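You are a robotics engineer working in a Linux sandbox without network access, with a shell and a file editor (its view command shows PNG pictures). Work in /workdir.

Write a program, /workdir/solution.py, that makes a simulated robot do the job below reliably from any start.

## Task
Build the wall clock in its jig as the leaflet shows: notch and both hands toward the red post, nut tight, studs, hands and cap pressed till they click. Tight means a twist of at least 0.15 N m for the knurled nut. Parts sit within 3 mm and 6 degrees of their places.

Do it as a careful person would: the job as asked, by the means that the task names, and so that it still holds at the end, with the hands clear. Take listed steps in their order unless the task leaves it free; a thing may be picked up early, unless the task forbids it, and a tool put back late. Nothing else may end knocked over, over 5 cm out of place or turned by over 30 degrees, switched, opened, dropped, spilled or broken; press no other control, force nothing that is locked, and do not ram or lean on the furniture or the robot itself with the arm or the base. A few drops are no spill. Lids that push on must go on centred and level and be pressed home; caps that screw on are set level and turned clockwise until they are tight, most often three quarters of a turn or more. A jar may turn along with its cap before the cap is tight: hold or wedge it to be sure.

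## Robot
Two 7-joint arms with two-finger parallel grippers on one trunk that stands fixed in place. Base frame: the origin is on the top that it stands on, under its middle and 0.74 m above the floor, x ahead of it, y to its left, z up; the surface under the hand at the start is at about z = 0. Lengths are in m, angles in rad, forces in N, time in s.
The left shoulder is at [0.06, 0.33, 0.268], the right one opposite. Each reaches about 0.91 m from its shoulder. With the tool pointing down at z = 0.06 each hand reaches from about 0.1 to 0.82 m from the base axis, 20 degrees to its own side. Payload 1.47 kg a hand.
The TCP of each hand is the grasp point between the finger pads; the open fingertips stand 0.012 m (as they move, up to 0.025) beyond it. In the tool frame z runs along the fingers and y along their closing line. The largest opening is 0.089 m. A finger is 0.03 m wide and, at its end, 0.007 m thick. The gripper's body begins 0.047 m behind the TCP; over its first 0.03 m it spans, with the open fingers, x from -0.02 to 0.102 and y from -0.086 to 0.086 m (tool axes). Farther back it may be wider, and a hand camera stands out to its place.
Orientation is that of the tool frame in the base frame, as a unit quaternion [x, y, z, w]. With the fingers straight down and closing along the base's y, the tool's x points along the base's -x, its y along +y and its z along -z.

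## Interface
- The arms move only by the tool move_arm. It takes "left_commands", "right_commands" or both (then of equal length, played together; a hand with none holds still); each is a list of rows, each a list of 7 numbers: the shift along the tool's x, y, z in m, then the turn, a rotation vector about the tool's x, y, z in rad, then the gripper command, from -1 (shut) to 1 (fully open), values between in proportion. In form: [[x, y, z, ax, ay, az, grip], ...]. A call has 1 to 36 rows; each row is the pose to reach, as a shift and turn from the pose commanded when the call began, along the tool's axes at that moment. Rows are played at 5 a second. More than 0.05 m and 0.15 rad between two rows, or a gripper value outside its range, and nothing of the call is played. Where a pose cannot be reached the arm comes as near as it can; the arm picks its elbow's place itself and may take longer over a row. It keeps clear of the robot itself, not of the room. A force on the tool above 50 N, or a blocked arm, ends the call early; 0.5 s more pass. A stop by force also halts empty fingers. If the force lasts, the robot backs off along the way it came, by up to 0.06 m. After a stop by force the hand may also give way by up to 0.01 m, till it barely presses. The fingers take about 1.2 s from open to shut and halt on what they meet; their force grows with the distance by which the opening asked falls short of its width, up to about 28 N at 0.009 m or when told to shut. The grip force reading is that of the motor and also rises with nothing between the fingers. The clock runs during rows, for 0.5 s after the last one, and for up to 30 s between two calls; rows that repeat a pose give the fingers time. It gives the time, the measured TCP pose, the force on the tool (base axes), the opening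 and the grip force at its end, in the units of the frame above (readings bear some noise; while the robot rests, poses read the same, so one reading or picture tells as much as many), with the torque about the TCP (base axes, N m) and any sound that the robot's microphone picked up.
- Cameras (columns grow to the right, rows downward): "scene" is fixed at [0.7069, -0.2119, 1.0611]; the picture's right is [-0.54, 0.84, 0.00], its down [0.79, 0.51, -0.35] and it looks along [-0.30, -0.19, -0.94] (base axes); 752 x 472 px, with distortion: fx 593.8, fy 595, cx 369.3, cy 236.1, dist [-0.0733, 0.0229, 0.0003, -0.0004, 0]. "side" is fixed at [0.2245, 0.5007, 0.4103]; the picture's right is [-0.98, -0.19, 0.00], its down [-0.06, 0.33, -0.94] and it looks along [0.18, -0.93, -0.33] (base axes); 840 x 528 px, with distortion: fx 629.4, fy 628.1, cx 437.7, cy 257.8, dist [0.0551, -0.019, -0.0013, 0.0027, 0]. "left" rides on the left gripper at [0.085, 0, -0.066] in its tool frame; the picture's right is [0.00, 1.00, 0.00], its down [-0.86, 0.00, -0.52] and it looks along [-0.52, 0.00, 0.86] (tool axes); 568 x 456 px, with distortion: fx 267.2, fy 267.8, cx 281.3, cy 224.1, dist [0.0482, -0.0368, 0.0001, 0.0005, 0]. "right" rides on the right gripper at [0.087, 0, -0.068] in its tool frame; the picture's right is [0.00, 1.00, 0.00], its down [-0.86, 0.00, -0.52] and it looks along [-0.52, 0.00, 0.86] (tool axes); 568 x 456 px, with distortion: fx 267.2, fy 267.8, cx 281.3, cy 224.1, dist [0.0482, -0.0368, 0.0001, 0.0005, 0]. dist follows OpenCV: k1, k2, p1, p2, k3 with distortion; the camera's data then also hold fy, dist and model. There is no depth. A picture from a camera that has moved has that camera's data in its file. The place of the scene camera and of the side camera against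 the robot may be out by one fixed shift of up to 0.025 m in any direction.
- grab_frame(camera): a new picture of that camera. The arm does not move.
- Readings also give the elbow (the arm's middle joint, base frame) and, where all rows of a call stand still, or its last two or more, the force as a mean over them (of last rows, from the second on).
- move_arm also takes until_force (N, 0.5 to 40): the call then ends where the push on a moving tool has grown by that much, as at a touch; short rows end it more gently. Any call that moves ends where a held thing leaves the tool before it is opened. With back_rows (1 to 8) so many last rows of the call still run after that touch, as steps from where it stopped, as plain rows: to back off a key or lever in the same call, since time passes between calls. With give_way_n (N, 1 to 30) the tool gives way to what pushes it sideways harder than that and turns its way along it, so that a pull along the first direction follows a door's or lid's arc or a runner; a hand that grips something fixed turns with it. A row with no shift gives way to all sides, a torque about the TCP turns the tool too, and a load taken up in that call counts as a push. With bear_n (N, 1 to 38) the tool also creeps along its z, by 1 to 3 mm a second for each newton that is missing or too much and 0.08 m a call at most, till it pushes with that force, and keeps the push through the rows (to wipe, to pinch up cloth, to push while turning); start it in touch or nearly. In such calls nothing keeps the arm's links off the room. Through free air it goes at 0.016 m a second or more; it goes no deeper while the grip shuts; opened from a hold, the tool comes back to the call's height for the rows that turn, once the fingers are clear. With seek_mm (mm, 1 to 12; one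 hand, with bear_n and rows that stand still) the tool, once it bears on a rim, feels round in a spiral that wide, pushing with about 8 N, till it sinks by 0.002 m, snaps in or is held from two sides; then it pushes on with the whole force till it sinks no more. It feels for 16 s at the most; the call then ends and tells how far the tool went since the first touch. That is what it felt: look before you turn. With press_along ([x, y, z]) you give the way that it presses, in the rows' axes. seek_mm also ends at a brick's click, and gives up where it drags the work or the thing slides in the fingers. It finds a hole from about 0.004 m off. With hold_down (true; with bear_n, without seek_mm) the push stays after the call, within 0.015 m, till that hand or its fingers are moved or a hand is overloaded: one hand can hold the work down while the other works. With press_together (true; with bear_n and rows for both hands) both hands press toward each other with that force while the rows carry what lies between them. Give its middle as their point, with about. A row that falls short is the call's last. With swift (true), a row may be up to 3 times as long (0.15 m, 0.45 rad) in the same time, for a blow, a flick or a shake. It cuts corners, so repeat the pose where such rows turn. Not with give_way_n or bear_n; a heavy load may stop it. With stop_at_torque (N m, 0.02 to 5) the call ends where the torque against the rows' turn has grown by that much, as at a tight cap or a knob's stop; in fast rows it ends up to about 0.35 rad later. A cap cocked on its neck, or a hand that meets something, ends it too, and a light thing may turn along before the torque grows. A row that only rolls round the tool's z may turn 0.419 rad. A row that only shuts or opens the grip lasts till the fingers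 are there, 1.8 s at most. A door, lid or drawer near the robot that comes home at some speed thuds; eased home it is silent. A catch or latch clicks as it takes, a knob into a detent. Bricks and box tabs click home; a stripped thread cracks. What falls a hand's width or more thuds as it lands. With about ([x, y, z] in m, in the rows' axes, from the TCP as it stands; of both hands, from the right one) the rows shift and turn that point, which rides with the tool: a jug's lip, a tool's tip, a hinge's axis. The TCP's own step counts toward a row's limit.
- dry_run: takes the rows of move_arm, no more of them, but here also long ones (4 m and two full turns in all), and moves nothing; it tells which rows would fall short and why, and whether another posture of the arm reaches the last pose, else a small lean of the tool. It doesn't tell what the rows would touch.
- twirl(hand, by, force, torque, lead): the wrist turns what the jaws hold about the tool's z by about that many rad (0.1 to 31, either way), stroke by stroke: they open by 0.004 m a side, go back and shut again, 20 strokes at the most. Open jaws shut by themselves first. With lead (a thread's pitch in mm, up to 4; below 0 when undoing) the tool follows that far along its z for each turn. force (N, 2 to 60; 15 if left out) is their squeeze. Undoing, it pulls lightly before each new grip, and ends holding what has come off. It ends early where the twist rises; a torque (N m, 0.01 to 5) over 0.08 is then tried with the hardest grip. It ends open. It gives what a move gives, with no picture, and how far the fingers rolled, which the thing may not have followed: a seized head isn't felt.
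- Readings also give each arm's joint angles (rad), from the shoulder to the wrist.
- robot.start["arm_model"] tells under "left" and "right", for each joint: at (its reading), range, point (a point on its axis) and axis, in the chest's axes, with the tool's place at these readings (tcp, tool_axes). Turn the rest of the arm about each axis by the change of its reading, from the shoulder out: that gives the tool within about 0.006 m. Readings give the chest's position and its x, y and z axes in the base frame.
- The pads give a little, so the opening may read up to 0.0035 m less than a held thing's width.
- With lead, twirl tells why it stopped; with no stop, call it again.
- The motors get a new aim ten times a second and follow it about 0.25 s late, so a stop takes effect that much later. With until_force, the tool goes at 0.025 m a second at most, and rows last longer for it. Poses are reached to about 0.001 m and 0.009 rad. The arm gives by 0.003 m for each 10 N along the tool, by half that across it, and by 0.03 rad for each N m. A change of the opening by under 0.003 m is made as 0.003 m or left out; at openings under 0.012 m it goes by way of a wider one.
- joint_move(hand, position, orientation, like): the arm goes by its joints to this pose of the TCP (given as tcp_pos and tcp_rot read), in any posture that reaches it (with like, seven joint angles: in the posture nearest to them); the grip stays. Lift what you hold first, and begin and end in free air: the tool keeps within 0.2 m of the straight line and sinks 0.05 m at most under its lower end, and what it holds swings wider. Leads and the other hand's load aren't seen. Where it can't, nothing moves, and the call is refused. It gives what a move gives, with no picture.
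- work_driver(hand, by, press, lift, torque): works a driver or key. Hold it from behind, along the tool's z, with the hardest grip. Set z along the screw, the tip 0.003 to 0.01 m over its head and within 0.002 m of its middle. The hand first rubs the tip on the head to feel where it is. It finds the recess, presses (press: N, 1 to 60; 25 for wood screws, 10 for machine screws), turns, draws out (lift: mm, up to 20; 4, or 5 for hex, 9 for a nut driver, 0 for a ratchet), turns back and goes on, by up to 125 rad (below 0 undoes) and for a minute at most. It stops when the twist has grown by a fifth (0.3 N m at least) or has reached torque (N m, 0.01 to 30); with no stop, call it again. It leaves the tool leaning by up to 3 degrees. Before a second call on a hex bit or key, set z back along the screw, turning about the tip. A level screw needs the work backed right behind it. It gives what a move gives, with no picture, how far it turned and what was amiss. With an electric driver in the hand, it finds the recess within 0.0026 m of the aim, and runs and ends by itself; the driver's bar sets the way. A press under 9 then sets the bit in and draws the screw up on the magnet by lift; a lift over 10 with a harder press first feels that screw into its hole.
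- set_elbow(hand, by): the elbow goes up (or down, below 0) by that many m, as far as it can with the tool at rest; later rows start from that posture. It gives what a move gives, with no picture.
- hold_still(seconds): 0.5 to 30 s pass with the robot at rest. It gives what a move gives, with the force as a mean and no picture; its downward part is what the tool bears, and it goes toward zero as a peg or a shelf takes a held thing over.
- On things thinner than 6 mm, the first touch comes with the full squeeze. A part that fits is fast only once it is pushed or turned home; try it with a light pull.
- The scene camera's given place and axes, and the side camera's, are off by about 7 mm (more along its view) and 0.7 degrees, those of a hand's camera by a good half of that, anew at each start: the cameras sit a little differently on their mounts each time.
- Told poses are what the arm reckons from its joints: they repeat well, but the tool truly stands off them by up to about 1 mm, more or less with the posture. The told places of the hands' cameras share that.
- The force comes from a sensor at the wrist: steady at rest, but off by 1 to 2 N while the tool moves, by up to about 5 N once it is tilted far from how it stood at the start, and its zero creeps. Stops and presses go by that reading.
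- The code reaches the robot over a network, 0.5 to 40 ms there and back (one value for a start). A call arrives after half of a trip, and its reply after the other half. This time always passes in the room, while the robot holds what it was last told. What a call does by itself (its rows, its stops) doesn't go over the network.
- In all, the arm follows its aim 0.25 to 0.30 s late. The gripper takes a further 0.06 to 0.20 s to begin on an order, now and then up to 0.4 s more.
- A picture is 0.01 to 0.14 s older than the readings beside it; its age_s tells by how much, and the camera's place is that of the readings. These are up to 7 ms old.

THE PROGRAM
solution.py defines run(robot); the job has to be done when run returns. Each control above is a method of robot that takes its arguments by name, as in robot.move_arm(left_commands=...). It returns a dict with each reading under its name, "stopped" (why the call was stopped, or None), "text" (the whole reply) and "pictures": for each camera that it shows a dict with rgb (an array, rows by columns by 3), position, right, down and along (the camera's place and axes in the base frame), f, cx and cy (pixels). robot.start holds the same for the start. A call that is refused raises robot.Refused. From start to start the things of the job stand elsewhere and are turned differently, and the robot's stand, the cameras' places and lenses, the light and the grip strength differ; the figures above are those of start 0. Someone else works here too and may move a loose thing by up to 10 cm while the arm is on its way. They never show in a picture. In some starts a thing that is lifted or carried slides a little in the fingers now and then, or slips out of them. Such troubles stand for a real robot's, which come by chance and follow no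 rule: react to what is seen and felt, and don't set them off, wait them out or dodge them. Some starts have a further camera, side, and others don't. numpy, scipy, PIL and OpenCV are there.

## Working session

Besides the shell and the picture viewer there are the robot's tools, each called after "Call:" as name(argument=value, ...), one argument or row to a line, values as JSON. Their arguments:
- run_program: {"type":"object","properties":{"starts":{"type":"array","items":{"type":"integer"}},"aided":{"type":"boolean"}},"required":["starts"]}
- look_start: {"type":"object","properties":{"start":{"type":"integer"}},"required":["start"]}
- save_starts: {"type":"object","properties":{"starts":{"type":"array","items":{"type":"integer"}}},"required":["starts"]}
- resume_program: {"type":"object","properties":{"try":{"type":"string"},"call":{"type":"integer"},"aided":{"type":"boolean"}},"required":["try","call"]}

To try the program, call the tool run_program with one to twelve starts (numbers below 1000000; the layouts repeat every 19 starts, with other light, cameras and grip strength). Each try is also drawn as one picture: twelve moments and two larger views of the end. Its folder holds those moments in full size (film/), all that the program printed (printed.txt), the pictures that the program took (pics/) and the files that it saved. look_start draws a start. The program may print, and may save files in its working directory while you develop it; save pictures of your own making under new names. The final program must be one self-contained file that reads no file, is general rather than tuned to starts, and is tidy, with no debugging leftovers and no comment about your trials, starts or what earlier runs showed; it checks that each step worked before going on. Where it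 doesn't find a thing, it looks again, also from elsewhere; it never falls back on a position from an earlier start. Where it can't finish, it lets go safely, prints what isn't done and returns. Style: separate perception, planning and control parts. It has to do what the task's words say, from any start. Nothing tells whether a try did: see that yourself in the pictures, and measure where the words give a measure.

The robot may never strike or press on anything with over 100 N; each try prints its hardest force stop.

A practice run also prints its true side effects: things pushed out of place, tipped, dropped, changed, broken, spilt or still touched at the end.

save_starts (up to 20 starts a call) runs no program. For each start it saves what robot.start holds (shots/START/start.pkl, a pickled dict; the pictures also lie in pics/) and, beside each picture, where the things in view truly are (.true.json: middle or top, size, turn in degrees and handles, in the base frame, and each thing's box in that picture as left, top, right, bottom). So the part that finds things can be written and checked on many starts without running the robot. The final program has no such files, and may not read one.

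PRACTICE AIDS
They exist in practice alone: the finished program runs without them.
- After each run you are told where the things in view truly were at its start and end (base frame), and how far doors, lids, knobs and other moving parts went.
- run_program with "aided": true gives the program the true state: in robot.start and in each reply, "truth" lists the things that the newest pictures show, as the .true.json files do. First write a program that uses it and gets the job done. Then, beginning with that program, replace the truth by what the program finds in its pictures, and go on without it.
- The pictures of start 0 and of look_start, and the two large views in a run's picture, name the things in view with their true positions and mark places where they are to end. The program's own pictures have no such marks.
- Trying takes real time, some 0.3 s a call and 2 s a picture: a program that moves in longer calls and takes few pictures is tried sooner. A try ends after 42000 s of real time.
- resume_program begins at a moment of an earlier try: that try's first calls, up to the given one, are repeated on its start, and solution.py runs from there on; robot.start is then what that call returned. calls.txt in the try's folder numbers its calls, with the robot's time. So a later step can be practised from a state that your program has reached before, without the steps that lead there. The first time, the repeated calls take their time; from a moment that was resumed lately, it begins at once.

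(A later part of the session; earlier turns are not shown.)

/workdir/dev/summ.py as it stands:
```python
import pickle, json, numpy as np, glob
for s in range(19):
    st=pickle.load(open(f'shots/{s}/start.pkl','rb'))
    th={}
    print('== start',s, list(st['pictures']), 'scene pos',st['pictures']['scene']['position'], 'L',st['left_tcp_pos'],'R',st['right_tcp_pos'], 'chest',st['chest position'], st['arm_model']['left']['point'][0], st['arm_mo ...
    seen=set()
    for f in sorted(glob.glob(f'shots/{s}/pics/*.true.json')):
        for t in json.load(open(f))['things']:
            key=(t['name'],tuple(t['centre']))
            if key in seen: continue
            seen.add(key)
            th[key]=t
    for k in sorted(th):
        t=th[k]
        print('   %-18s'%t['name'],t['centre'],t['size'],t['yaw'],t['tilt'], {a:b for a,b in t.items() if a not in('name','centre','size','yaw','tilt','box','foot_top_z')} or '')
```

View /workdir/view/scenes0.png

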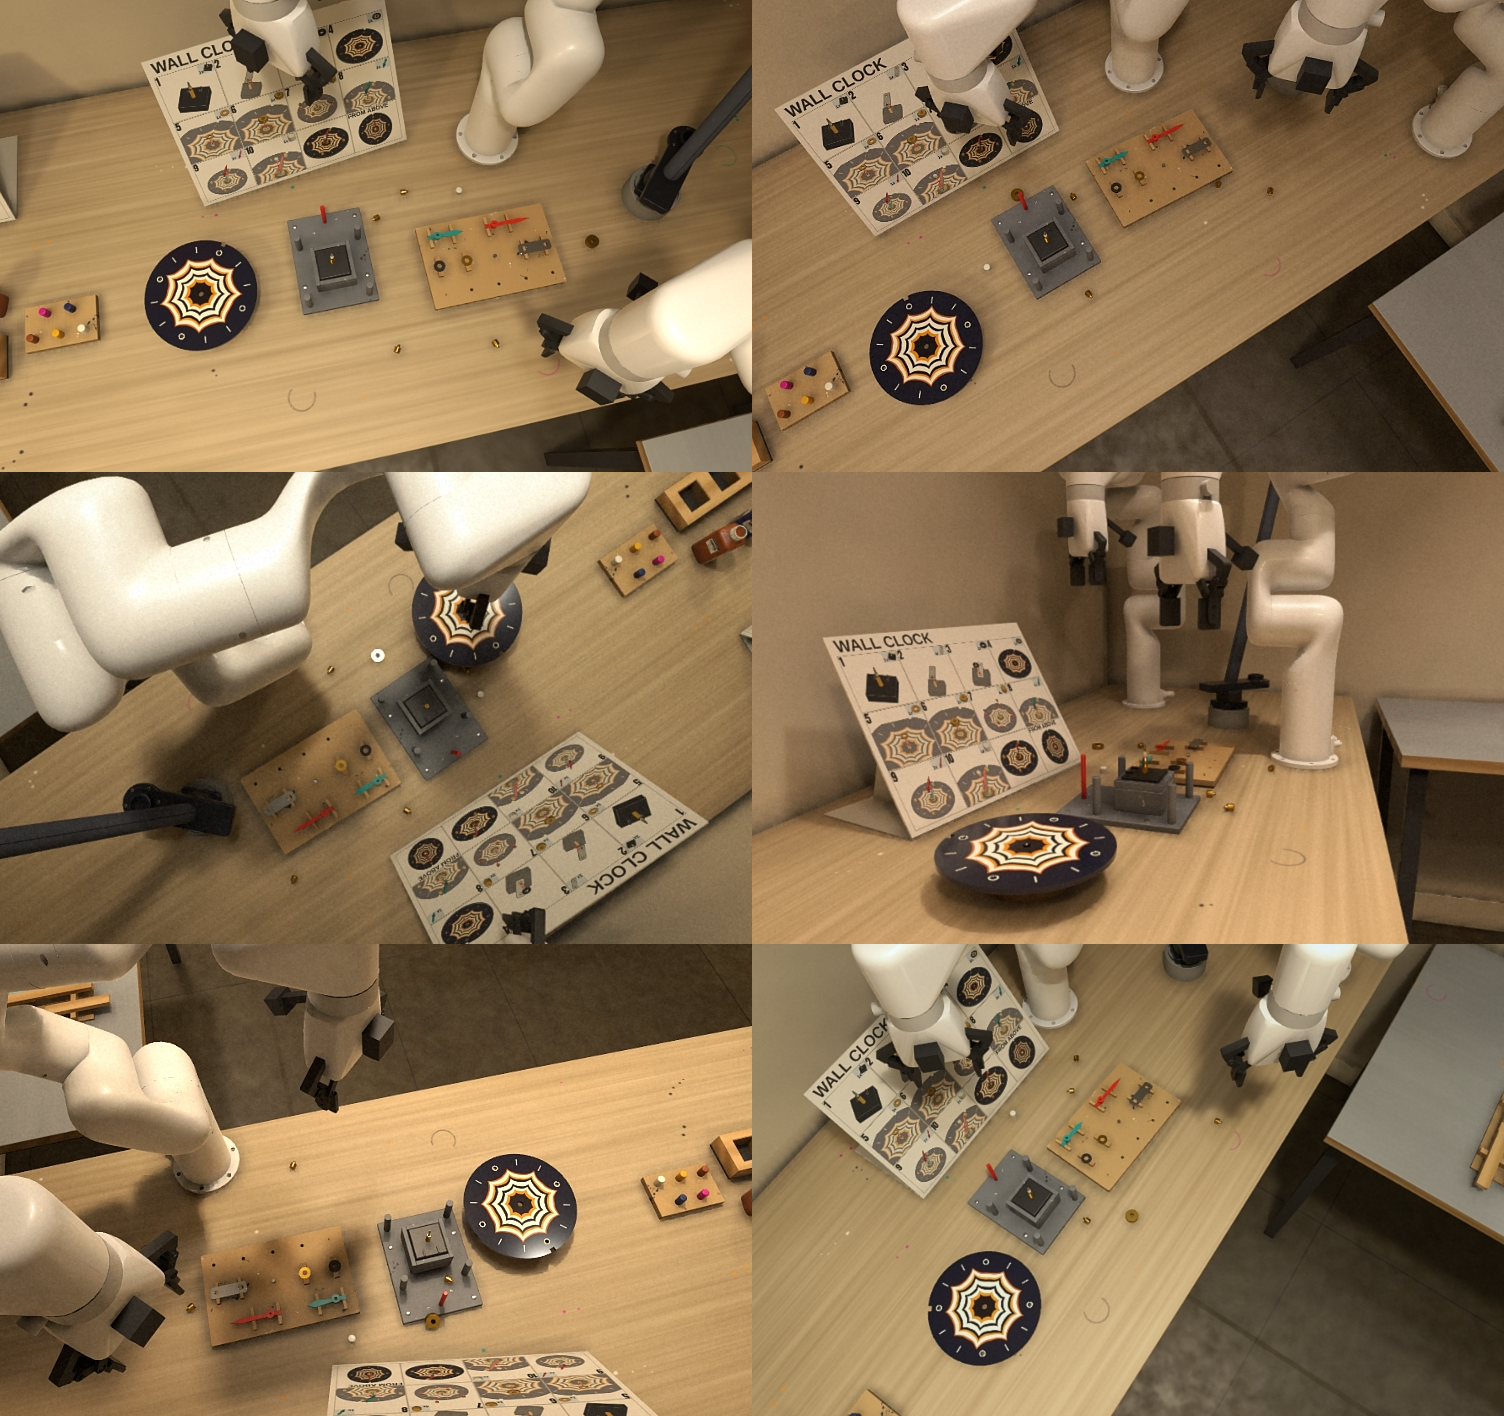

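```bash
cd /workdir; python3 dev/summ.py | tail -n +147 | grep -v -E "washer|hand|hanger" | cut -c1-190 | sed -e 's/\[0.012, 0.012, 0.016\]//' -e 's/chest.*//'
```

```text
   clock movement     [0.498, 0.393, 0.075] [0.056, 0.056, 0.06] -135.0 0 
   hour stud          [0.173, 0.094, 0.006]  -155.0 92 
   hour stud          [0.199, 0.371, 0.006]  -149.0 92 
   hour stud          [0.39, 0.459, 0.006]  -170.0 92 
   hour stud          [0.591, 0.254, 0.006]  99.0 92 
   knurled nut        [0.4, 0.068, 0.005] [0.025, 0.025, 0.009] -65.0 0 
   leaflet            [0.64, 0.091, 0.133] [0.42, 0.193, 0.265] -135.0 0 
   parts board        [0.315, 0.209, 0.011] [0.25, 0.16, 0.022] -135.0 0 
   poured clock face  [0.648, 0.531, 0.043] [0.2, 0.2, 0.006] -147.0 0 
   white cap          [0.468, 0.109, 0.006] [0.013, 0.013, 0.011] -77.0 0 
== start 10 ['scene', 'right', 'left', 'side'] scene pos [ 0.5831 -0.348   1.1263] L [0.385, -0.0709, 0.3721] R [0.3333, -0.5048, 0.3821] 
   clock movement     [0.463, -0.428, 0.075] [0.056, 0.056, 0.06] 135.0 0 
   hour stud          [0.231, -0.309, 0.006]  -144.0 92 
   hour stud          [0.52, -0.472, 0.016]  61.0 92 
   hour stud          [0.521, -0.257, 0.006]  -173.0 92 
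   hour stud          [0.536, -0.408, 0.016]  153.0 92 
   knurled nut        [0.575, -0.333, 0.005] [0.025, 0.025, 0.009] -109.0 0 
   leaflet            [0.277, -0.676, 0.133] [0.42, 0.193, 0.265] 148.0 0 
   parts board        [0.32, -0.181, 0.011] [0.25, 0.16, 0.022] 109.0 0 
   poured clock face  [0.697, -0.592, 0.043] [0.2, 0.2, 0.006] 160.0 0 
   white cap          [0.568, -0.472, 0.006] [0.013, 0.013, 0.011] 41.0 0 
== start 11 ['scene', 'right', 'left', 'side'] scene pos [0.5051 0.2882 1.081 ] L [0.3479, 0.5158, 0.3731] R [0.3915, 0.0163, 0.3727] 
   clock movement     [0.428, 0.393, 0.075] [0.056, 0.056, 0.06] -135.0 0 
   hour stud          [0.036, 0.135, 0.006]  -98.0 92 
   hour stud          [0.32, 0.063, 0.006]  173.0 92 
   hour stud          [0.384, 0.212, 0.006]  172.0 92 
   hour stud          [0.482, 0.204, 0.006]  -30.0 92 
   knurled nut        [0.566, 0.334, 0.005] [0.025, 0.025, 0.009] -67.0 0 
   leaflet            [0.574, 0.118, 0.133] [0.42, 0.193, 0.265] -136.0 0 
   poured clock face  [0.587, 0.592, 0.043] [0.2, 0.2, 0.006] -113.0 0 
   white cap          [0.288, 0.479, 0.006] [0.013, 0.013, 0.011] 161.0 0 
== start 12 ['scene', 'right', 'left', 'side'] scene pos [ 0.8041 -0.1959  1.06  ] L [0.3892, -0.0445, 0.3327] R [0.3258, -0.4953, 0.375] 
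   clock movement     [0.499, -0.392, 0.075] [0.056, 0.056, 0.06] 135.0 0 
   hour stud          [0.176, -0.108, 0.006]  161.0 92 
   hour stud          [0.185, -0.069, 0.006]  63.0 92 
   hour stud          [0.261, -0.361, 0.006]  -6.0 92 
   hour stud          [0.451, -0.279, 0.006]  -154.0 92 
   knurled nut        [0.297, -0.383, 0.005] [0.025, 0.025, 0.009] -118.0 0 
   leaflet            [0.325, -0.64, 0.133] [0.42, 0.193, 0.265] 132.0 0 
   parts board        [0.315, -0.209, 0.011] [0.25, 0.16, 0.022] 135.0 0 
   poured clock face  [0.674, -0.614, 0.043] [0.2, 0.2, 0.006] 169.0 0 
   white cap          [0.292, -0.111, 0.02] [0.013, 0.013, 0.011] -104.0 0 
== start 13 ['scene', 'right', 'left', 'side'] scene pos [0.6197 1.0193 0.4551] L [0.373, 0.5215, 0.3166] R [0.3908, 0.0299, 0.3135] 
   clock movement     [0.357, 0.251, 0.075] [0.056, 0.056, 0.06] -135.0 0 
   drying stand       [0.47, 0.443, 0.02] [0.09, 0.09, 0.04] -129.0 0 
   hour stud          [0.106, -0.12, 0.006]  -22.0 92 
   hour stud          [0.261, 0.304, 0.006]  56.0 92 
   hour stud          [0.297, 0.402, 0.006]  173.0 92 
   hour stud          [0.375, 0.125, 0.008]  -119.0 180 
   knurled nut        [0.4, 0.213, 0.015] [0.025, 0.025, 0.009] 147.0 0 
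   leaflet            [0.549, 0.028, 0.133] [0.42, 0.193, 0.265] -132.0 0 
   parts board        [0.215, 0.063, 0.011] [0.25, 0.16, 0.022] -141.0 0 
   poured clock face  [0.47, 0.443, 0.043] [0.2, 0.2, 0.006] -129.0 0 
   white cap          [0.414, 0.256, 0.016] [0.013, 0.013, 0.011] -124.0 0 
== start 14 ['scene', 'right', 'left', 'side'] scene pos [0.6935 0.2168 1.0394] L [0.3337, 0.3624, 0.3527] R [0.3838, 0.0777, 0.3085] 
   clock movement     [0.498, 0.393, 0.075] [0.056, 0.056, 0.06] -135.0 0 
   hour stud          [0.188, 0.319, 0.006]  -94.0 92 
   hour stud          [0.199, 0.276, 0.006]  -21.0 92 
   hour stud          [0.465, 0.358, 0.016]  161.0 92 
   hour stud          [0.502, 0.166, 0.006]  156.0 92 
   knurled nut        [0.458, 0.003, 0.005] [0.025, 0.025, 0.009] 177.0 0 
   leaflet            [0.708, 0.133, 0.133] [0.42, 0.193, 0.265] -135.0 0 
   parts board        [0.315, 0.209, 0.011] [0.25, 0.16, 0.022] -135.0 0 
   poured clock face  [0.7, 0.596, 0.043] [0.2, 0.2, 0.006] -137.0 0 
   white cap          [0.53, 0.236, 0.006] [0.013, 0.013, 0.011] 6.0 0 
== start 15 ['scene', 'right', 'left', 'side'] scene pos [ 0.707  -0.244   1.0254] L [0.3889, -0.0465, 0.3034] R [0.3904, -0.508, 0.3182] 
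   clock movement     [0.463, -0.428, 0.075] [0.056, 0.056, 0.06] 135.0 0 
   drying stand       [0.673, -0.604, 0.02] [0.09, 0.09, 0.04] 100.0 0 
   hour stud          [0.432, -0.343, 0.006]  112.0 92 
   hour stud          [0.466, -0.08, 0.006]  55.0 92 
   hour stud          [0.473, -0.53, 0.006]  -35.0 92 
   hour stud          [0.527, -0.224, 0.006]  -79.0 92 
   knurled nut        [0.182, -0.339, 0.005] [0.025, 0.025, 0.009] -138.0 0 
   leaflet            [0.374, -0.705, 0.133] [0.42, 0.193, 0.265] 128.0 0 
   parts board        [0.284, -0.264, 0.011] [0.25, 0.16, 0.022] 128.0 0 
   poured clock face  [0.673, -0.604, 0.043] [0.2, 0.2, 0.006] 100.0 0 
   white cap          [0.289, -0.276, 0.02] [0.013, 0.013, 0.011] 179.0 0 
== start 16 ['scene', 'right', 'left', 'side'] scene pos [0.1548 0.616  1.0706] L [0.1865, 0.7102, 0.3613] R [0.3166, 0.0495, 0.3893] 
   hour stud          [0.238, 0.432, 0.006]  -22.0 92 
   hour stud          [0.395, 0.363, 0.006]  67.0 92 
   hour stud          [0.405, 0.436, 0.006]  112.0 92 
   hour stud          [0.429, 0.134, 0.006]  62.0 92 
   knurled nut        [0.385, 0.518, 0.005] [0.025, 0.025, 0.009] -153.0 0 
   parts board        [0.286, 0.246, 0.011] [0.25, 0.16, 0.022] -131.0 0 
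   poured clock face  [0.593, 0.708, 0.043] [0.2, 0.2, 0.006] -114.0 0 
   white cap          [0.17, 0.365, 0.006] [0.013, 0.013, 0.011] -127.0 0 
== start 17 ['scene', 'right', 'left', 'side'] scene pos [ 0.574  -0.1938  0.9916] L [0.317, -0.0485, 0.3943] R [0.3898, -0.5302, 0.3874] 
   clock movement     [0.428, -0.392, 0.075] [0.056, 0.056, 0.06] 135.0 0 
   hour stud          [0.113, -0.25, 0.006]  24.0 92 
   hour stud          [0.382, -0.458, 0.016]  86.0 92 
   hour stud          [0.472, -0.128, 0.006]  107.0 92 
   hour stud          [0.524, -0.327, 0.006]  -161.0 92 
   knurled nut        [0.218, -0.308, 0.012] [0.025, 0.025, 0.009] -19.0 43 
   leaflet            [0.22, -0.601, 0.133] [0.42, 0.193, 0.265] 133.0 0 
   parts board        [0.244, -0.209, 0.011] [0.25, 0.16, 0.022] 135.0 0 
   poured clock face  [0.645, -0.452, 0.043] [0.2, 0.2, 0.006] 171.0 0 
   white cap          [0.364, -0.029, 0.006] [0.013, 0.013, 0.011] 36.0 0 
== start 18 ['scene', 'right', 'left', 'side'] scene pos [0.4873 0.5923 0.3633] L [0.4628, -0.0052, 0.3498] R [0.3937, -0.4495, 0.3685] 
   clock movement     [0.534, -0.428, 0.075] [0.056, 0.056, 0.06] 135.0 0 
   hour stud          [0.248, -0.074, 0.006]  101.0 92 
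   hour stud          [0.297, -0.349, 0.006]  119.0 92 
   hour stud          [0.518, -0.097, 0.006]  -98.0 92 
   hour stud          [0.653, -0.196, 0.006]  4.0 92 
   knurled nut        [0.387, -0.377, 0.012] [0.025, 0.025, 0.009] 145.0 41 
   leaflet            [0.267, -0.604, 0.133] [0.42, 0.193, 0.265] 121.0 0 
   parts board        [0.335, -0.235, 0.011] [0.25, 0.16, 0.022] 137.0 0 
   poured clock face  [0.678, -0.588, 0.043] [0.2, 0.2, 0.006] 140.0 0 
   white cap          [0.65, -0.394, 0.006] [0.013, 0.013, 0.011] 76.0 0 
```

View /workdir/view/scenes6.png

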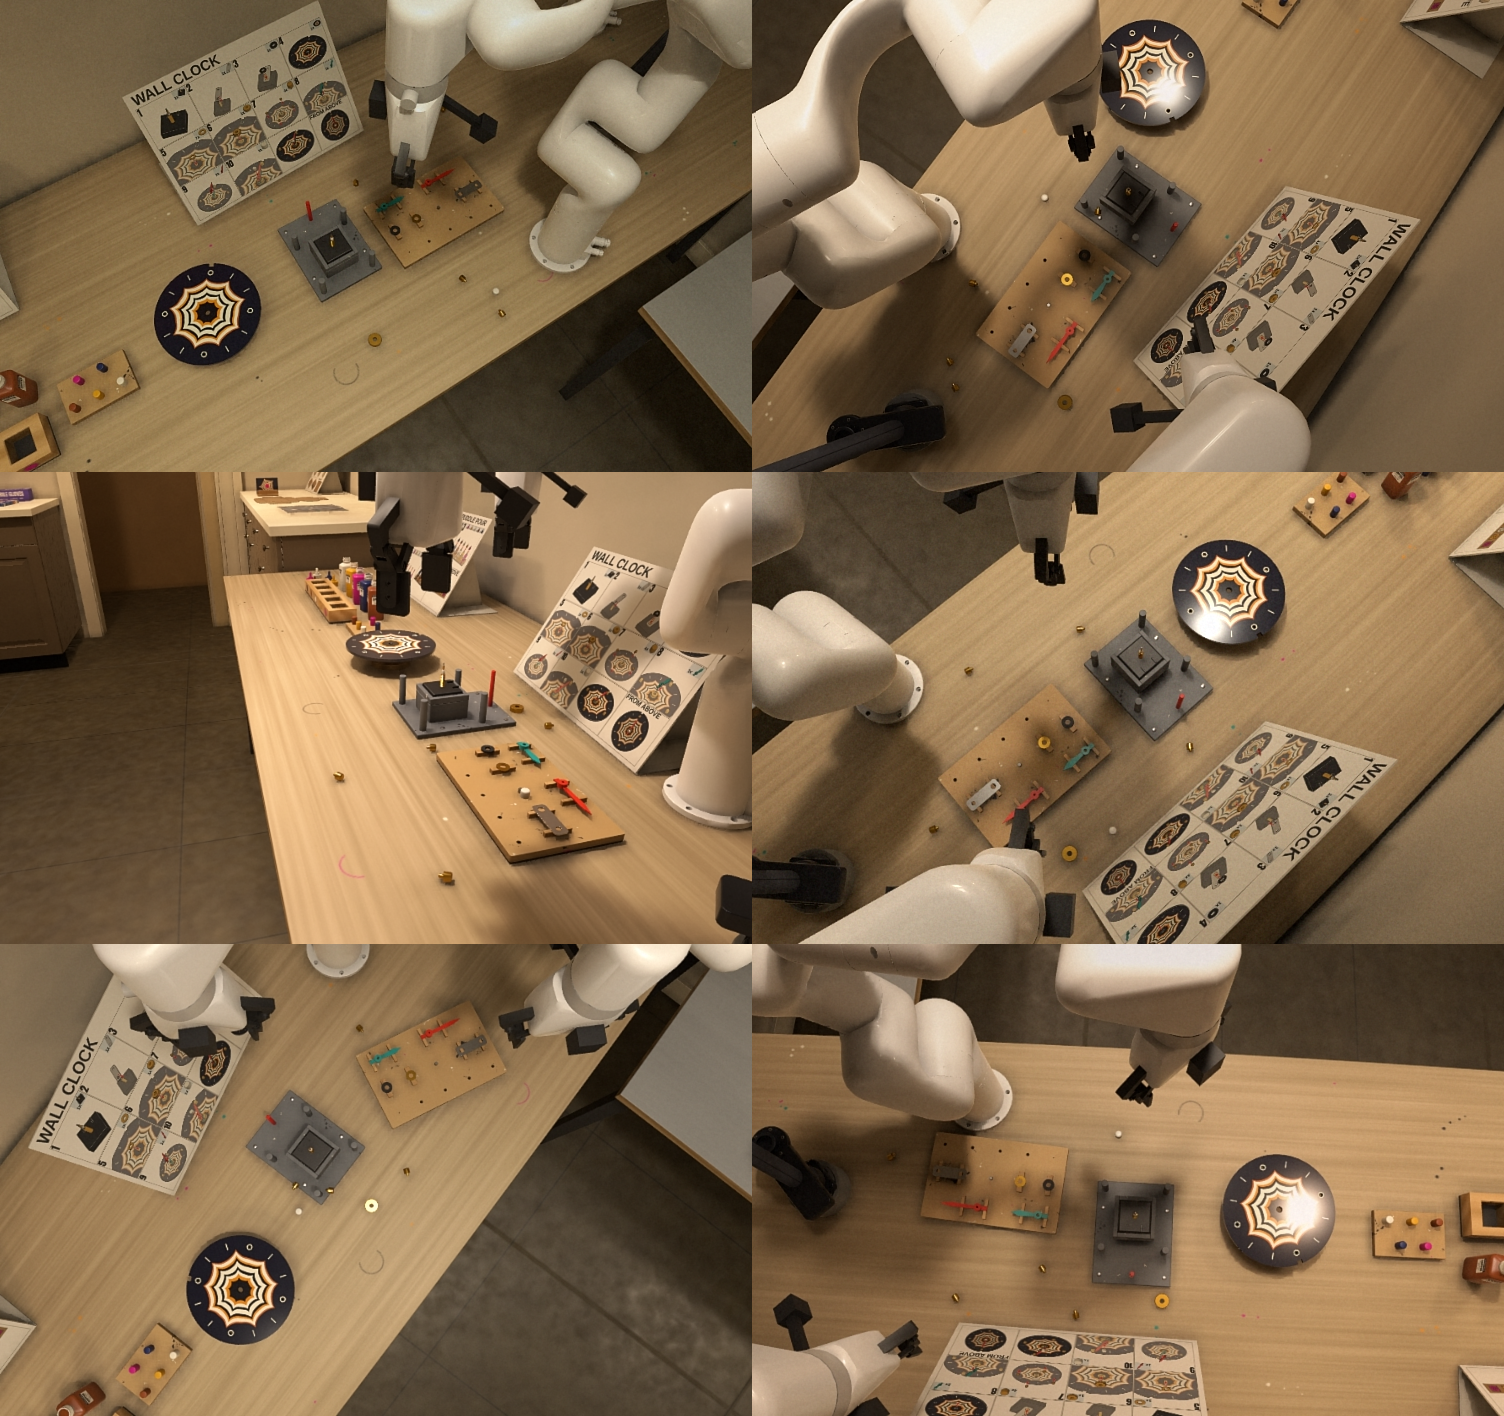

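View /workdir/view/scenes12.png

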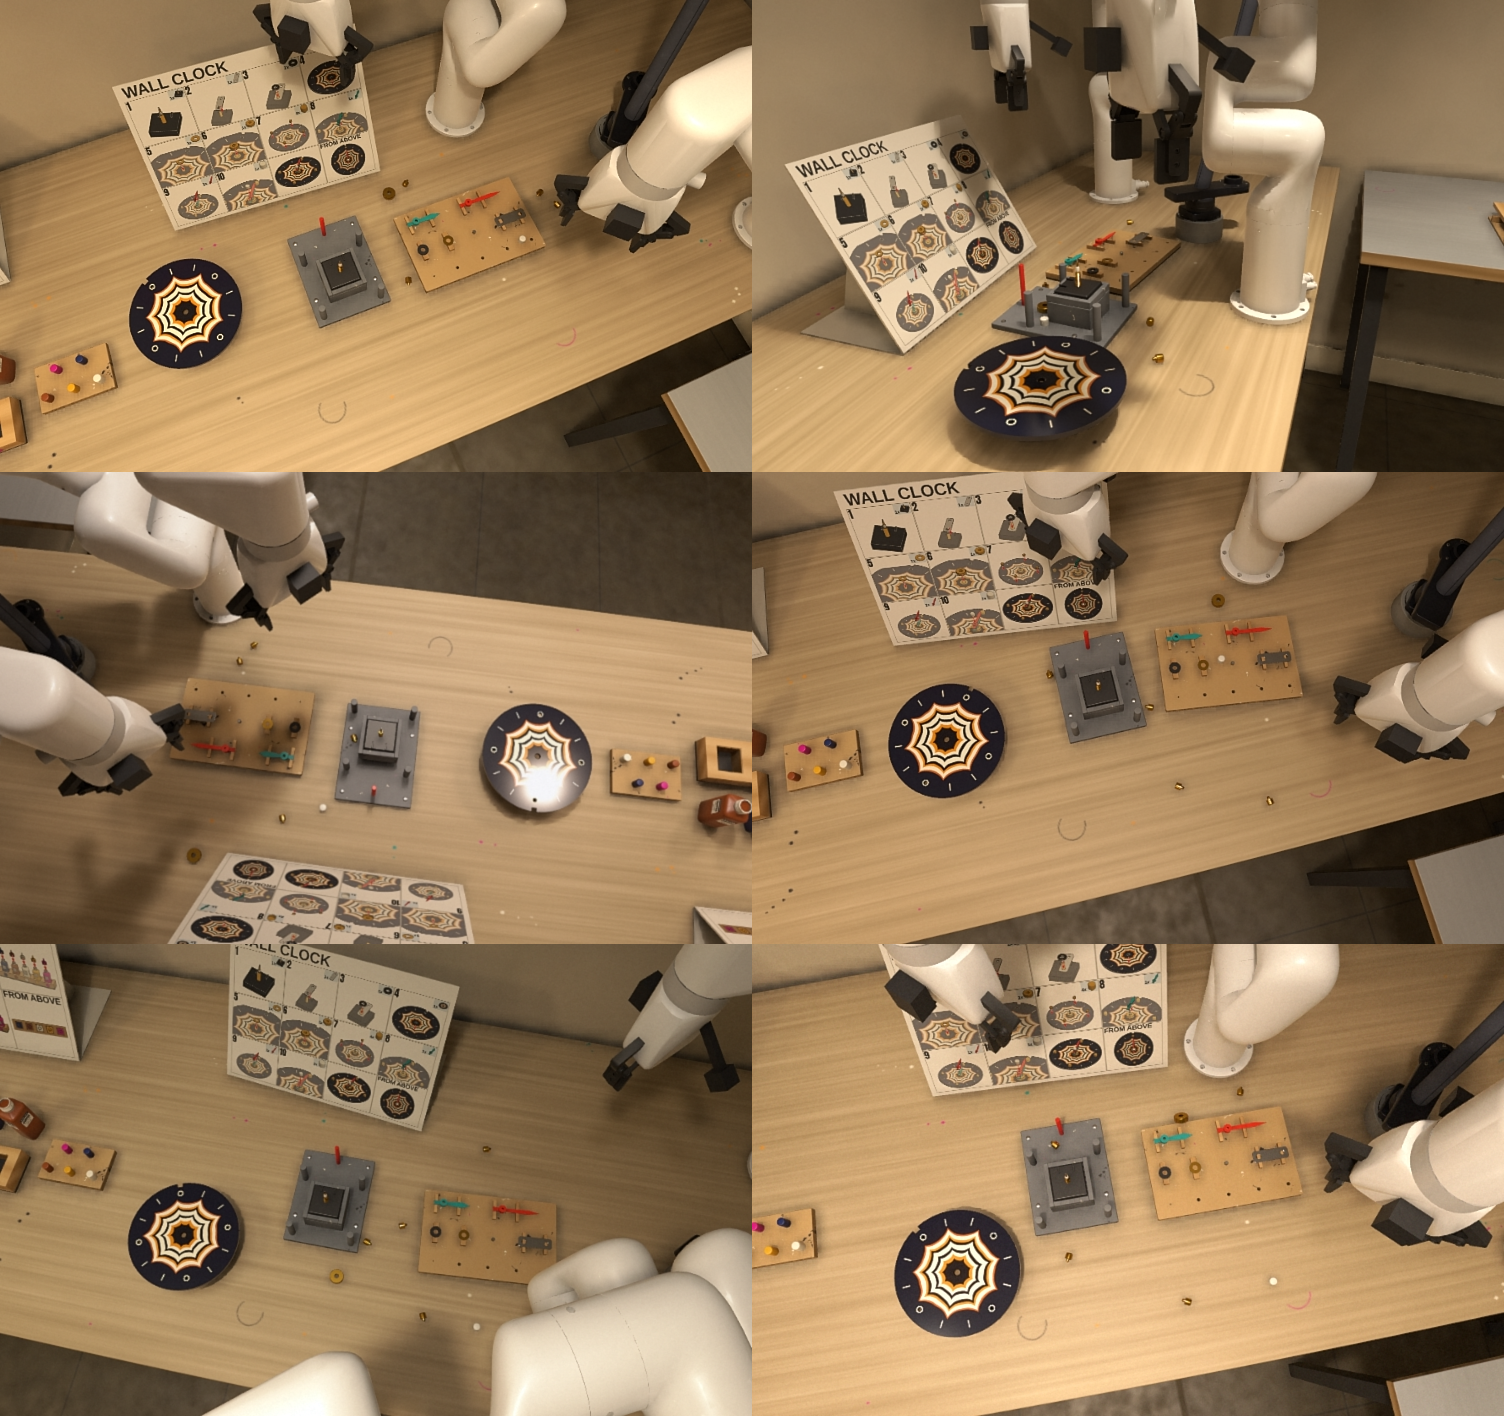

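```bash
cd /workdir; cat > dev/lib0.py <<'E'
import time, pickle, json
import numpy as np, cv2
from scipy.spatial.transform import Rotation as Rot
np.set_printoptions(precision=4, suppress=True, linewidth=200)
def unit(v):
    v=np.asarray(v,float); return v/np.linalg.norm(v)
CAMP=np.array([0.086,0,-0.067]); CAMR=np.array([[0,1,0],[-0.856,0,-0.517],[-0.517,0,0.856]]).T
class Arm:
    def __init__(s,robot,hand):
        s.r=robot; s.h=hand; s.last=robot.start; s.g=float(np.clip(robot.start[hand+'_gripper_width']/0.0445-1,-1,1)); s.n=0
    @property
    def p(s): return np.array(s.last[s.h+'_tcp_pos'])
    @property
    def R(s): return Rot.from_quat(s.last[s.h+'_tcp_rot']).as_matrix()
    def rows(s,p,R,g,step=0.04,astep=0.13,nmin=1):
        d=s.R.T@(np.asarray(p)-s.p); a=Rot.from_matrix(s.R.T@R).as_rotvec()
        n=max(nmin,int(np.ceil(max(np.linalg.norm(d)/step,np.linalg.norm(a)/astep))))
        return [[*(d*k/n),*(a*k/n),g] for k in range(1,n+1)]
    def move(s,p=None,R=None,g=None,step=0.04,astep=0.13,hold=0,**kw):
        if g is not None: s.g=g
        p=s.p if p is None else p; R=s.R if R is None else R
        rows=s.rows(p,R,s.g,step,astep); rows+= [rows[-1]]*hold
        rows=[[float(x) for x in r] for r in rows]
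        s.last=s.r.move_arm(**{s.h+'_commands':rows},**kw)
        s.say('move',p,R)
        return s.last
    def jmove(s,p,R,like=None):
        kw={} if like is None else {'like':[float(x) for x in like]}
        s.last=s.r.joint_move(hand=s.h,position=[float(x) for x in p],orientation=[float(x) for x in Rot.from_matrix(R).as_quat()],**kw)
        s.say('jmove',p,R)
    def say(s,w,p,R):
        l=s.last
        print(w,s.h,'t',l['t'],'p',s.p,'err mm',(s.p-p)*1e3,'aerr',round(np.linalg.norm(Rot.from_matrix(s.R.T@R).as_rotvec()),4),'F',l[s.h+'_wrist_force'],'w',l[s.h+'_gripper_width'],'q',l[s.h+'_joint angles'],'stop',l['stopped'],list(l.get('pictures',{})))
    def snap(s,name,cam=None):
        r=s.r.grab_frame(camera=cam or s.h); pic=dict(r['pictures'][cam or s.h])
        cv2.imwrite(name+'.png',pic['rgb'][:,:,::-1]); 
        pickle.dump({'pic':pic,'p':s.p,'R':s.R,'w':s.last[s.h+'_gripper_width'],'truth':r.get('truth')},open(name+'.pkl','wb'))
        return r
def cam_pose(target,along,down,dist):
    z=unit(along); y=unit(down-np.dot(down,z)*z); x=np.cross(y,z)
    Rc=np.array([x,y,z]).T; R=Rc@CAMR.T
    R=Rot.from_matrix(R).as_matrix()
    return np.asarray(target)-dist*z-R@CAMP,R
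def down_R(yaw):
    return Rot.from_euler('z',yaw).as_matrix()@np.diag([-1.,1,-1])
E
cat > dev/e1.py <<'E'
def run(robot):
    a=Arm(robot,'right')
    print([m for m in dir(robot) if not m.startswith('_')])
    print(robot.start.get('truth'))
    yaw=np.radians(144); ex=np.array([np.cos(yaw),np.sin(yaw),0]); ey=np.array([-np.sin(yaw),np.cos(yaw),0]); ez=np.array([0,0,1.])
    c=np.array([0.268,-0.665,0.133])
    n=unit(-ey*0.82+ez*0.57)
    t0=time.time()
    for i,(du,dv,dist) in enumerate([(0,0,0.33),(-0.1,0.05,0.19),(0.1,0.05,0.19),(0.1,-0.05,0.19),(-0.1,-0.05,0.19)]):
        up=np.cross(n,ex)
        if up[2]<0: up=-up
        p,R=cam_pose(c+du*ex+(dv-0.02)*up,-n,up,dist)
        print(p,R)
        if i==0: a.jmove(p,R)
        else: a.move(p,R)
        print('wall',time.time()-t0)
        r=a.snap(f'leaf{i}')
        print('wall',time.time()-t0)
    print(a.last['text']); print(r['text'])
E
cat dev/lib0.py dev/e1.py > solution.py
```

```text
(no output)
```

Call:
run_program(
  starts=[0],
  aided=true,
)

```text
start 0: the program ran to its end; ended at 13 s after 10 calls; force stops 0; side effects: none; picture: runs/002_start0/film.png
truly, at the start (base frame, m): steel hanger middle [0.224, -0.141, 0.023], turned 45.0 degrees; rubber washer middle [0.354, -0.269, 0.024], turned 135.0 degrees; poured clock face middle [0.636, -0.592, 0.043], turned 104.0 degrees; brass washer middle [0.317, -0.233, 0.023], turned 135.0 degrees; knurled nut middle [0.146, -0.052, 0.005], turned 89.0 degrees; hour stud middle [0.417, -0.111, 0.006], turned -117.0 degrees; hour stud middle [0.334, -0.421, 0.006], turned 151.0 degrees; hour stud middle [0.52, -0.254, 0.006], turned 13.0 degrees; hour stud middle [0.257, -0.405, 0.006], turned -51.0 degrees; short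 hour hand middle [0.295, -0.291, 0.026], turned 45.0 degrees; long minute hand middle [0.21, -0.207, 0.026], turned 45.0 degrees; white cap middle [0.196, -0.318, 0.006], turned 131.0 degrees; leaflet middle [0.268, -0.665, 0.133], turned 144.0 degrees; clock movement middle [0.463, -0.428, 0.075], turned 135.0 degrees; parts board middle [0.279, -0.202, 0.011], turned 135.0 degrees
truly, at the end (base frame, m): steel hanger middle [0.224, -0.141, 0.023], turned 45.0 degrees; rubber washer middle [0.354, -0.269, 0.024], turned 135.0 degrees; poured clock face middle [0.636, -0.592, 0.043], turned 104.0 degrees; brass washer middle [0.317, -0.233, 0.023], turned 135.0 degrees; knurled nut middle [0.146, -0.052, 0.005], turned 89.0 degrees; hour stud middle [0.417, -0.111, 0.006], turned -117.0 degrees; hour stud middle [0.334, -0.421, 0.006], turned 151.0 degrees; hour stud middle [0.52, -0.254, 0.006], turned 13.0 degrees; hour stud middle [0.257, -0.405, 0.006], turned -51.0 degrees; short hour hand middle [0.295, -0.291, 0.026], turned 45.0 degrees; long minute hand middle [0.21, -0.207, 0.026], turned 45.0 degrees; white cap middle [0.196, -0.318, 0.006], turned 131.0 degrees; leaflet middle [0.268, -0.665, 0.133], turned 144.0 degrees; clock movement middle [0.463, -0.428, 0.075], turned 135.0 degrees; drying stand middle [0.636, -0.592, 0.02], turned 104.0 degrees; parts board middle [0.279, -0.202, 0.011], turned 135.0 degrees
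0.5367  0.809  -0.2397]
 [ 0.7387 -0.5878 -0.3299]
 [-0.4078  0.     -0.9131]]
jmove right t 4.7 p [ 0.3711 -0.522   0.2784] err mm [-0.6649  0.1798 -0.4245] aerr 0.0025 F [-0.2, 0.1, 0.3] w 0.0889 q [0.168, -0.328, -0.41, 2.215, -0.518, 1.435, -1.026] stop None []
wall 2.681758165359497
wall 3.1386165618896484
[ 0.3683 -0.697   0.24  ] [[ 0.5367  0.809  -0.2397]
 [ 0.7387 -0.5878 -0.3299]
 [-0.4078  0.     -0.9131]]
move right t 7.1 p [ 0.3699 -0.6966  0.2399] err mm [ 1.5769  0.4473 -0.072 ] aerr 0.0035 F [-0.6, 0.1, 0.3] w 0.0889 q [0.003, 0.003, -0.695, 2.053, -0.473, 1.108, -1.419] stop None []
wall 4.43535852432251
wall 4.999931573867798
[ 0.2065 -0.5795  0.24  ] [[ 0.5367  0.809  -0.2397]
 [ 0.7387 -0.5878 -0.3299]
 [-0.4078  0.     -0.9131]]
move right t 9.7 p [ 0.206  -0.58    0.2398] err mm [-0.5197 -0.5097 -0.172 ] aerr 0.0035 F [-0.2, -0.1, 0.0] w 0.0889 q [-0.115, -0.827, -0.473, 2.637, -0.764, 1.429, -1.206] stop None []
wall 6.346384763717651
wall 6.763107538223267
[ 0.2401 -0.5333  0.1579] [[ 0.5367  0.809  -0.2397]
 [ 0.7387 -0.5878 -0.3299]
 [-0.4078  0.     -0.9131]]
move right t 10.8 p [ 0.2406 -0.5323  0.1576] err mm [ 0.5313  1.0139 -0.2611] aerr 0.0016 F [-0.8, 0.3, -0.1] w 0.0889 q [-0.045, -0.674, -0.463, 2.796, -0.754, 1.196, -0.976] stop None []
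wall 7.445958137512207
wall 7.834915637969971
[ 0.4019 -0.6509  0.1579] [[ 0.5367  0.809  -0.2397]
 [ 0.7387 -0.5878 -0.3299]
 [-0.4078  0.     -0.9131]]
move right t 12.8 p [ 0.402  -0.6522  0.1593] err mm [ 0.1279 -1.329   1.4389] aerr 0.0037 F [-0.2, -0.2, 0.3] w 0.0889 q [0.035, 0.122, -0.641, 2.169, -0.433, 0.932, -1.274] stop None []
wall 8.91926097869873
wall 9.457553148269653
t: 12.8
left_tcp_pos: [0.4625, -0.0286, 0.3065]
left_tcp_rot: [-0.004, 1.0, -0.001, 0.0]
left_wrist_force: [-0.2, 0.0, -0.2]
left_wrist_torque: [0.0, -0.03, 0.0]
left_gripper_width: 0.0889
left_grip_force: 0.2
left_joint angles: [0.569, 0.211, 0.182, 1.557, -0.037, 1.375, -2.381]
left_elbow: [0.1491, 0.2618, 0.544]
right_tcp_pos: [0.402, -0.6522, 0.1593]
right_tcp_rot: [0.872, 0.444, -0.184, 0.095]
right_wrist_force: [-0.2, -0.2, 0.3]
right_wrist_torque: [0.04, -0.03, 0.0]
right_gripper_width: 0.0889
right_grip_force: 0.1
right_joint angles: [0.035, 0.122, -0.641, 2.169, -0.433, 0.932, -1.274]
right_elbow: [0.139, -0.3592, 0.554]
right joints allow a turn about the tool's z of: [5.411, -1.745]
chest position: [-0.0001, -0.0, 0.2682]
chest axes: [[1.0, 0.0001, 0.0], [-0.0001, 1.0, 0.0], [0.0, 0.0, 1.0]]
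taken
```

```bash
cd /workdir; ls runs/002_start0 runs/002_start0/*/ ; head -c 2500 runs/002_start0/printed.txt; cat runs/002_start0/calls.txt | cut -c1-200; cat > dev/mont.py <<'E'
import sys, cv2, numpy as np
# mont.py out cols scale files...
out,cols,sc=sys.argv[1],int(sys.argv[2]),float(sys.argv[3])
ims=[cv2.resize(cv2.imread(f),None,fx=sc,fy=sc,interpolation=cv2.INTER_CUBIC if sc>1 else cv2.INTER_AREA) for f in sys.argv[4:]]
h=max(i.shape[0] for i in ims); w=max(i.shape[1] for i in ims)
ims=[cv2.copyMakeBorder(i,0,h-i.shape[0],0,w-i.shape[1],cv2.BORDER_CONSTANT) for i in ims]
while len(ims)%cols: ims.append(np.zeros_like(ims[0]))
cv2.imwrite('/workdir/view/'+out+'.png',np.vstack([np.hstack(ims[i:i+cols]) for i in range(0,len(ims),cols)]))
E
python3 dev/mont.py m 2 1.5 runs/002_start0/leaf[1-4].png
```

```text
runs/002_start0:
calls.txt
film
film.png
leaf0.pkl
leaf0.png
leaf1.pkl
leaf1.png
leaf2.pkl
leaf2.png
leaf3.pkl
leaf3.png
leaf4.pkl
leaf4.png
pics
printed.txt
solution.py

runs/002_start0/film/:
00_0s.png
01_0s.png
02_7s.png
03_7s.png
04_7s.png
05_7s.png
06_13s.png
07_13s.png
08_13s.png
09_13s.png
10_13s.png
11_13s.png

runs/002_start0/pics/:
000_left.json
000_left.png
000_right.json
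000_right.png
000_scene.json
000_scene.png
000_side.json
000_side.png
002_right.json
002_right.png
005_right.json
005_right.png
007_right.json
007_right.png
009_right.json
009_right.png
012_right.json
012_right.png
['Refused', 'start']
[{'name': 'steel hanger', 'centre': [0.224, -0.141, 0.023], 'size': [0.02, 0.062, 0.002], 'yaw': 45.0, 'tilt': 0, 'foot_top_z': [0.022, 0.024]}, {'name': 'rubber washer', 'centre': [0.354, -0.269, 0.024], 'size': [0.021, 0.021, 0.003], 'yaw': 135.0, 'tilt': 0, 'foot_top_z': [0.022, 0.025]}, {'name': 'poured clock face', 'centre': [0.636, -0.592, 0.043], 'size': [0.2, 0.2, 0.006], 'yaw': 104.0, 'tilt': 0, 'foot_top_z': [0.04, 0.046]}, {'name': 'brass washer', 'centre': [0.317, -0.233, 0.023], 'size': [0.02, 0.02, 0.002], 'yaw': 135.0, 'tilt': 0, 'foot_top_z': [0.022, 0.024]}, {'name': 'knurled nut', 'centre': [0.146, -0.052, 0.005], 'size': [0.025, 0.025, 0.009], 'yaw': 89.0, 'tilt': 0, 'foot_top_z': [0.0, 0.009]}, {'name': 'hour stud', 'centre': [0.417, -0.111, 0.006], 'size': [0.012, 0.012, 0.016], 'yaw': -117.0, 'tilt': 92, 'foot_top_z': [0.0, 0.012]}, {'name': 'hour stud', 'centre': [0.334, -0.421, 0.006], 'size': [0.012, 0.012, 0.016], 'yaw': 151.0, 'tilt': 92, 'foot_top_z': [0.0, 0.012]}, {'name': 'hour stud', 'centre': [0.52, -0.254, 0.006], 'size': [0.012, 0.012, 0.016], 'yaw': 13.0, 'tilt': 92, 'foot_top_z': [0.0, 0.012]}, {'name': 'hour stud', 'centre': [0.257, -0.405, 0.006], 'size': [0.012, 0.012, 0.016], 'yaw': -51.0, 'tilt': 92, 'foot_top_z': [0.0, 0.012]}, {'name': 'short hour hand', 'centre': [0.295, -0.291, 0.026], 'size': [0.014, 0.067, 0.007], 'yaw': 45.0, 'tilt': 0, 'foot_top_z': [0.022, 0.029]}, {'name': 'long minute hand', 'centre': [0.21, -0.207, 0.026], 'size': [0.014, 0.087, 0.007], 'yaw': 45.0, 'tilt': 0, 'foot_top_z':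 [0.022, 0.029]}, {'name': 'white cap', 'centre': [0.196, -0.318, 0.006], 'size': [0.013, 0.013, 0.011], 'yaw': 131.0, 'tilt': 0, 'foot_top_z': [0.0, 0.011]}, {'name': 'leaflet', 'centre': [0.268, -0.665, 0.133], 'size': [0.42, 0.193, 0.265], 'yaw': 144.0, 'tilt': 0, 'foot_top_z': [0.0, 0.265]}, {'name': 'clock movement', 'centre': [0.463, -0.428, 0.075], 'size': [0.056, 0.056, 0.06], 'yaw': 135.0, 'tilt': 0, 'foot_top_z': [0.045, 0.105]}, {'name': 'parts board', 'centre': [0.279, -0.202, 0.011], 'size': [0.25, 0.16, 0.022], 'yaw': 135.0, 'tilt': 0, 'foot_top_z': [0.0, 0.022]}]
[ 0.3718 -0.5222  0.2788] [[ 0.5367  0.809  -0.2397]
 [ 0.7387 -0.5878 -0.3299]
 [-0.4078  0.     -0.9131]]
jmove right t 4.7 p [ 0.3711 -0.522   0.2784] err mm [-0.6649  0.1798 -0.4245] aerr 0.0025 F [-0.2, 0.1, 0.3] w 0.0889 q [0.168, -0.328, -0.41, 2.215, -0.518, 1.435, -1.026] stop None []
wall 2.681758165359497
wall 3.1 4.7 s joint_move
2 4.7 s grab_frame
3 7.1 s move_arm
4 7.1 s grab_frame
5 9.7 s move_arm
6 9.7 s grab_frame
7 10.8 s move_arm
8 10.8 s grab_frame
9 12.8 s move_arm
10 12.8 s grab_frame
```

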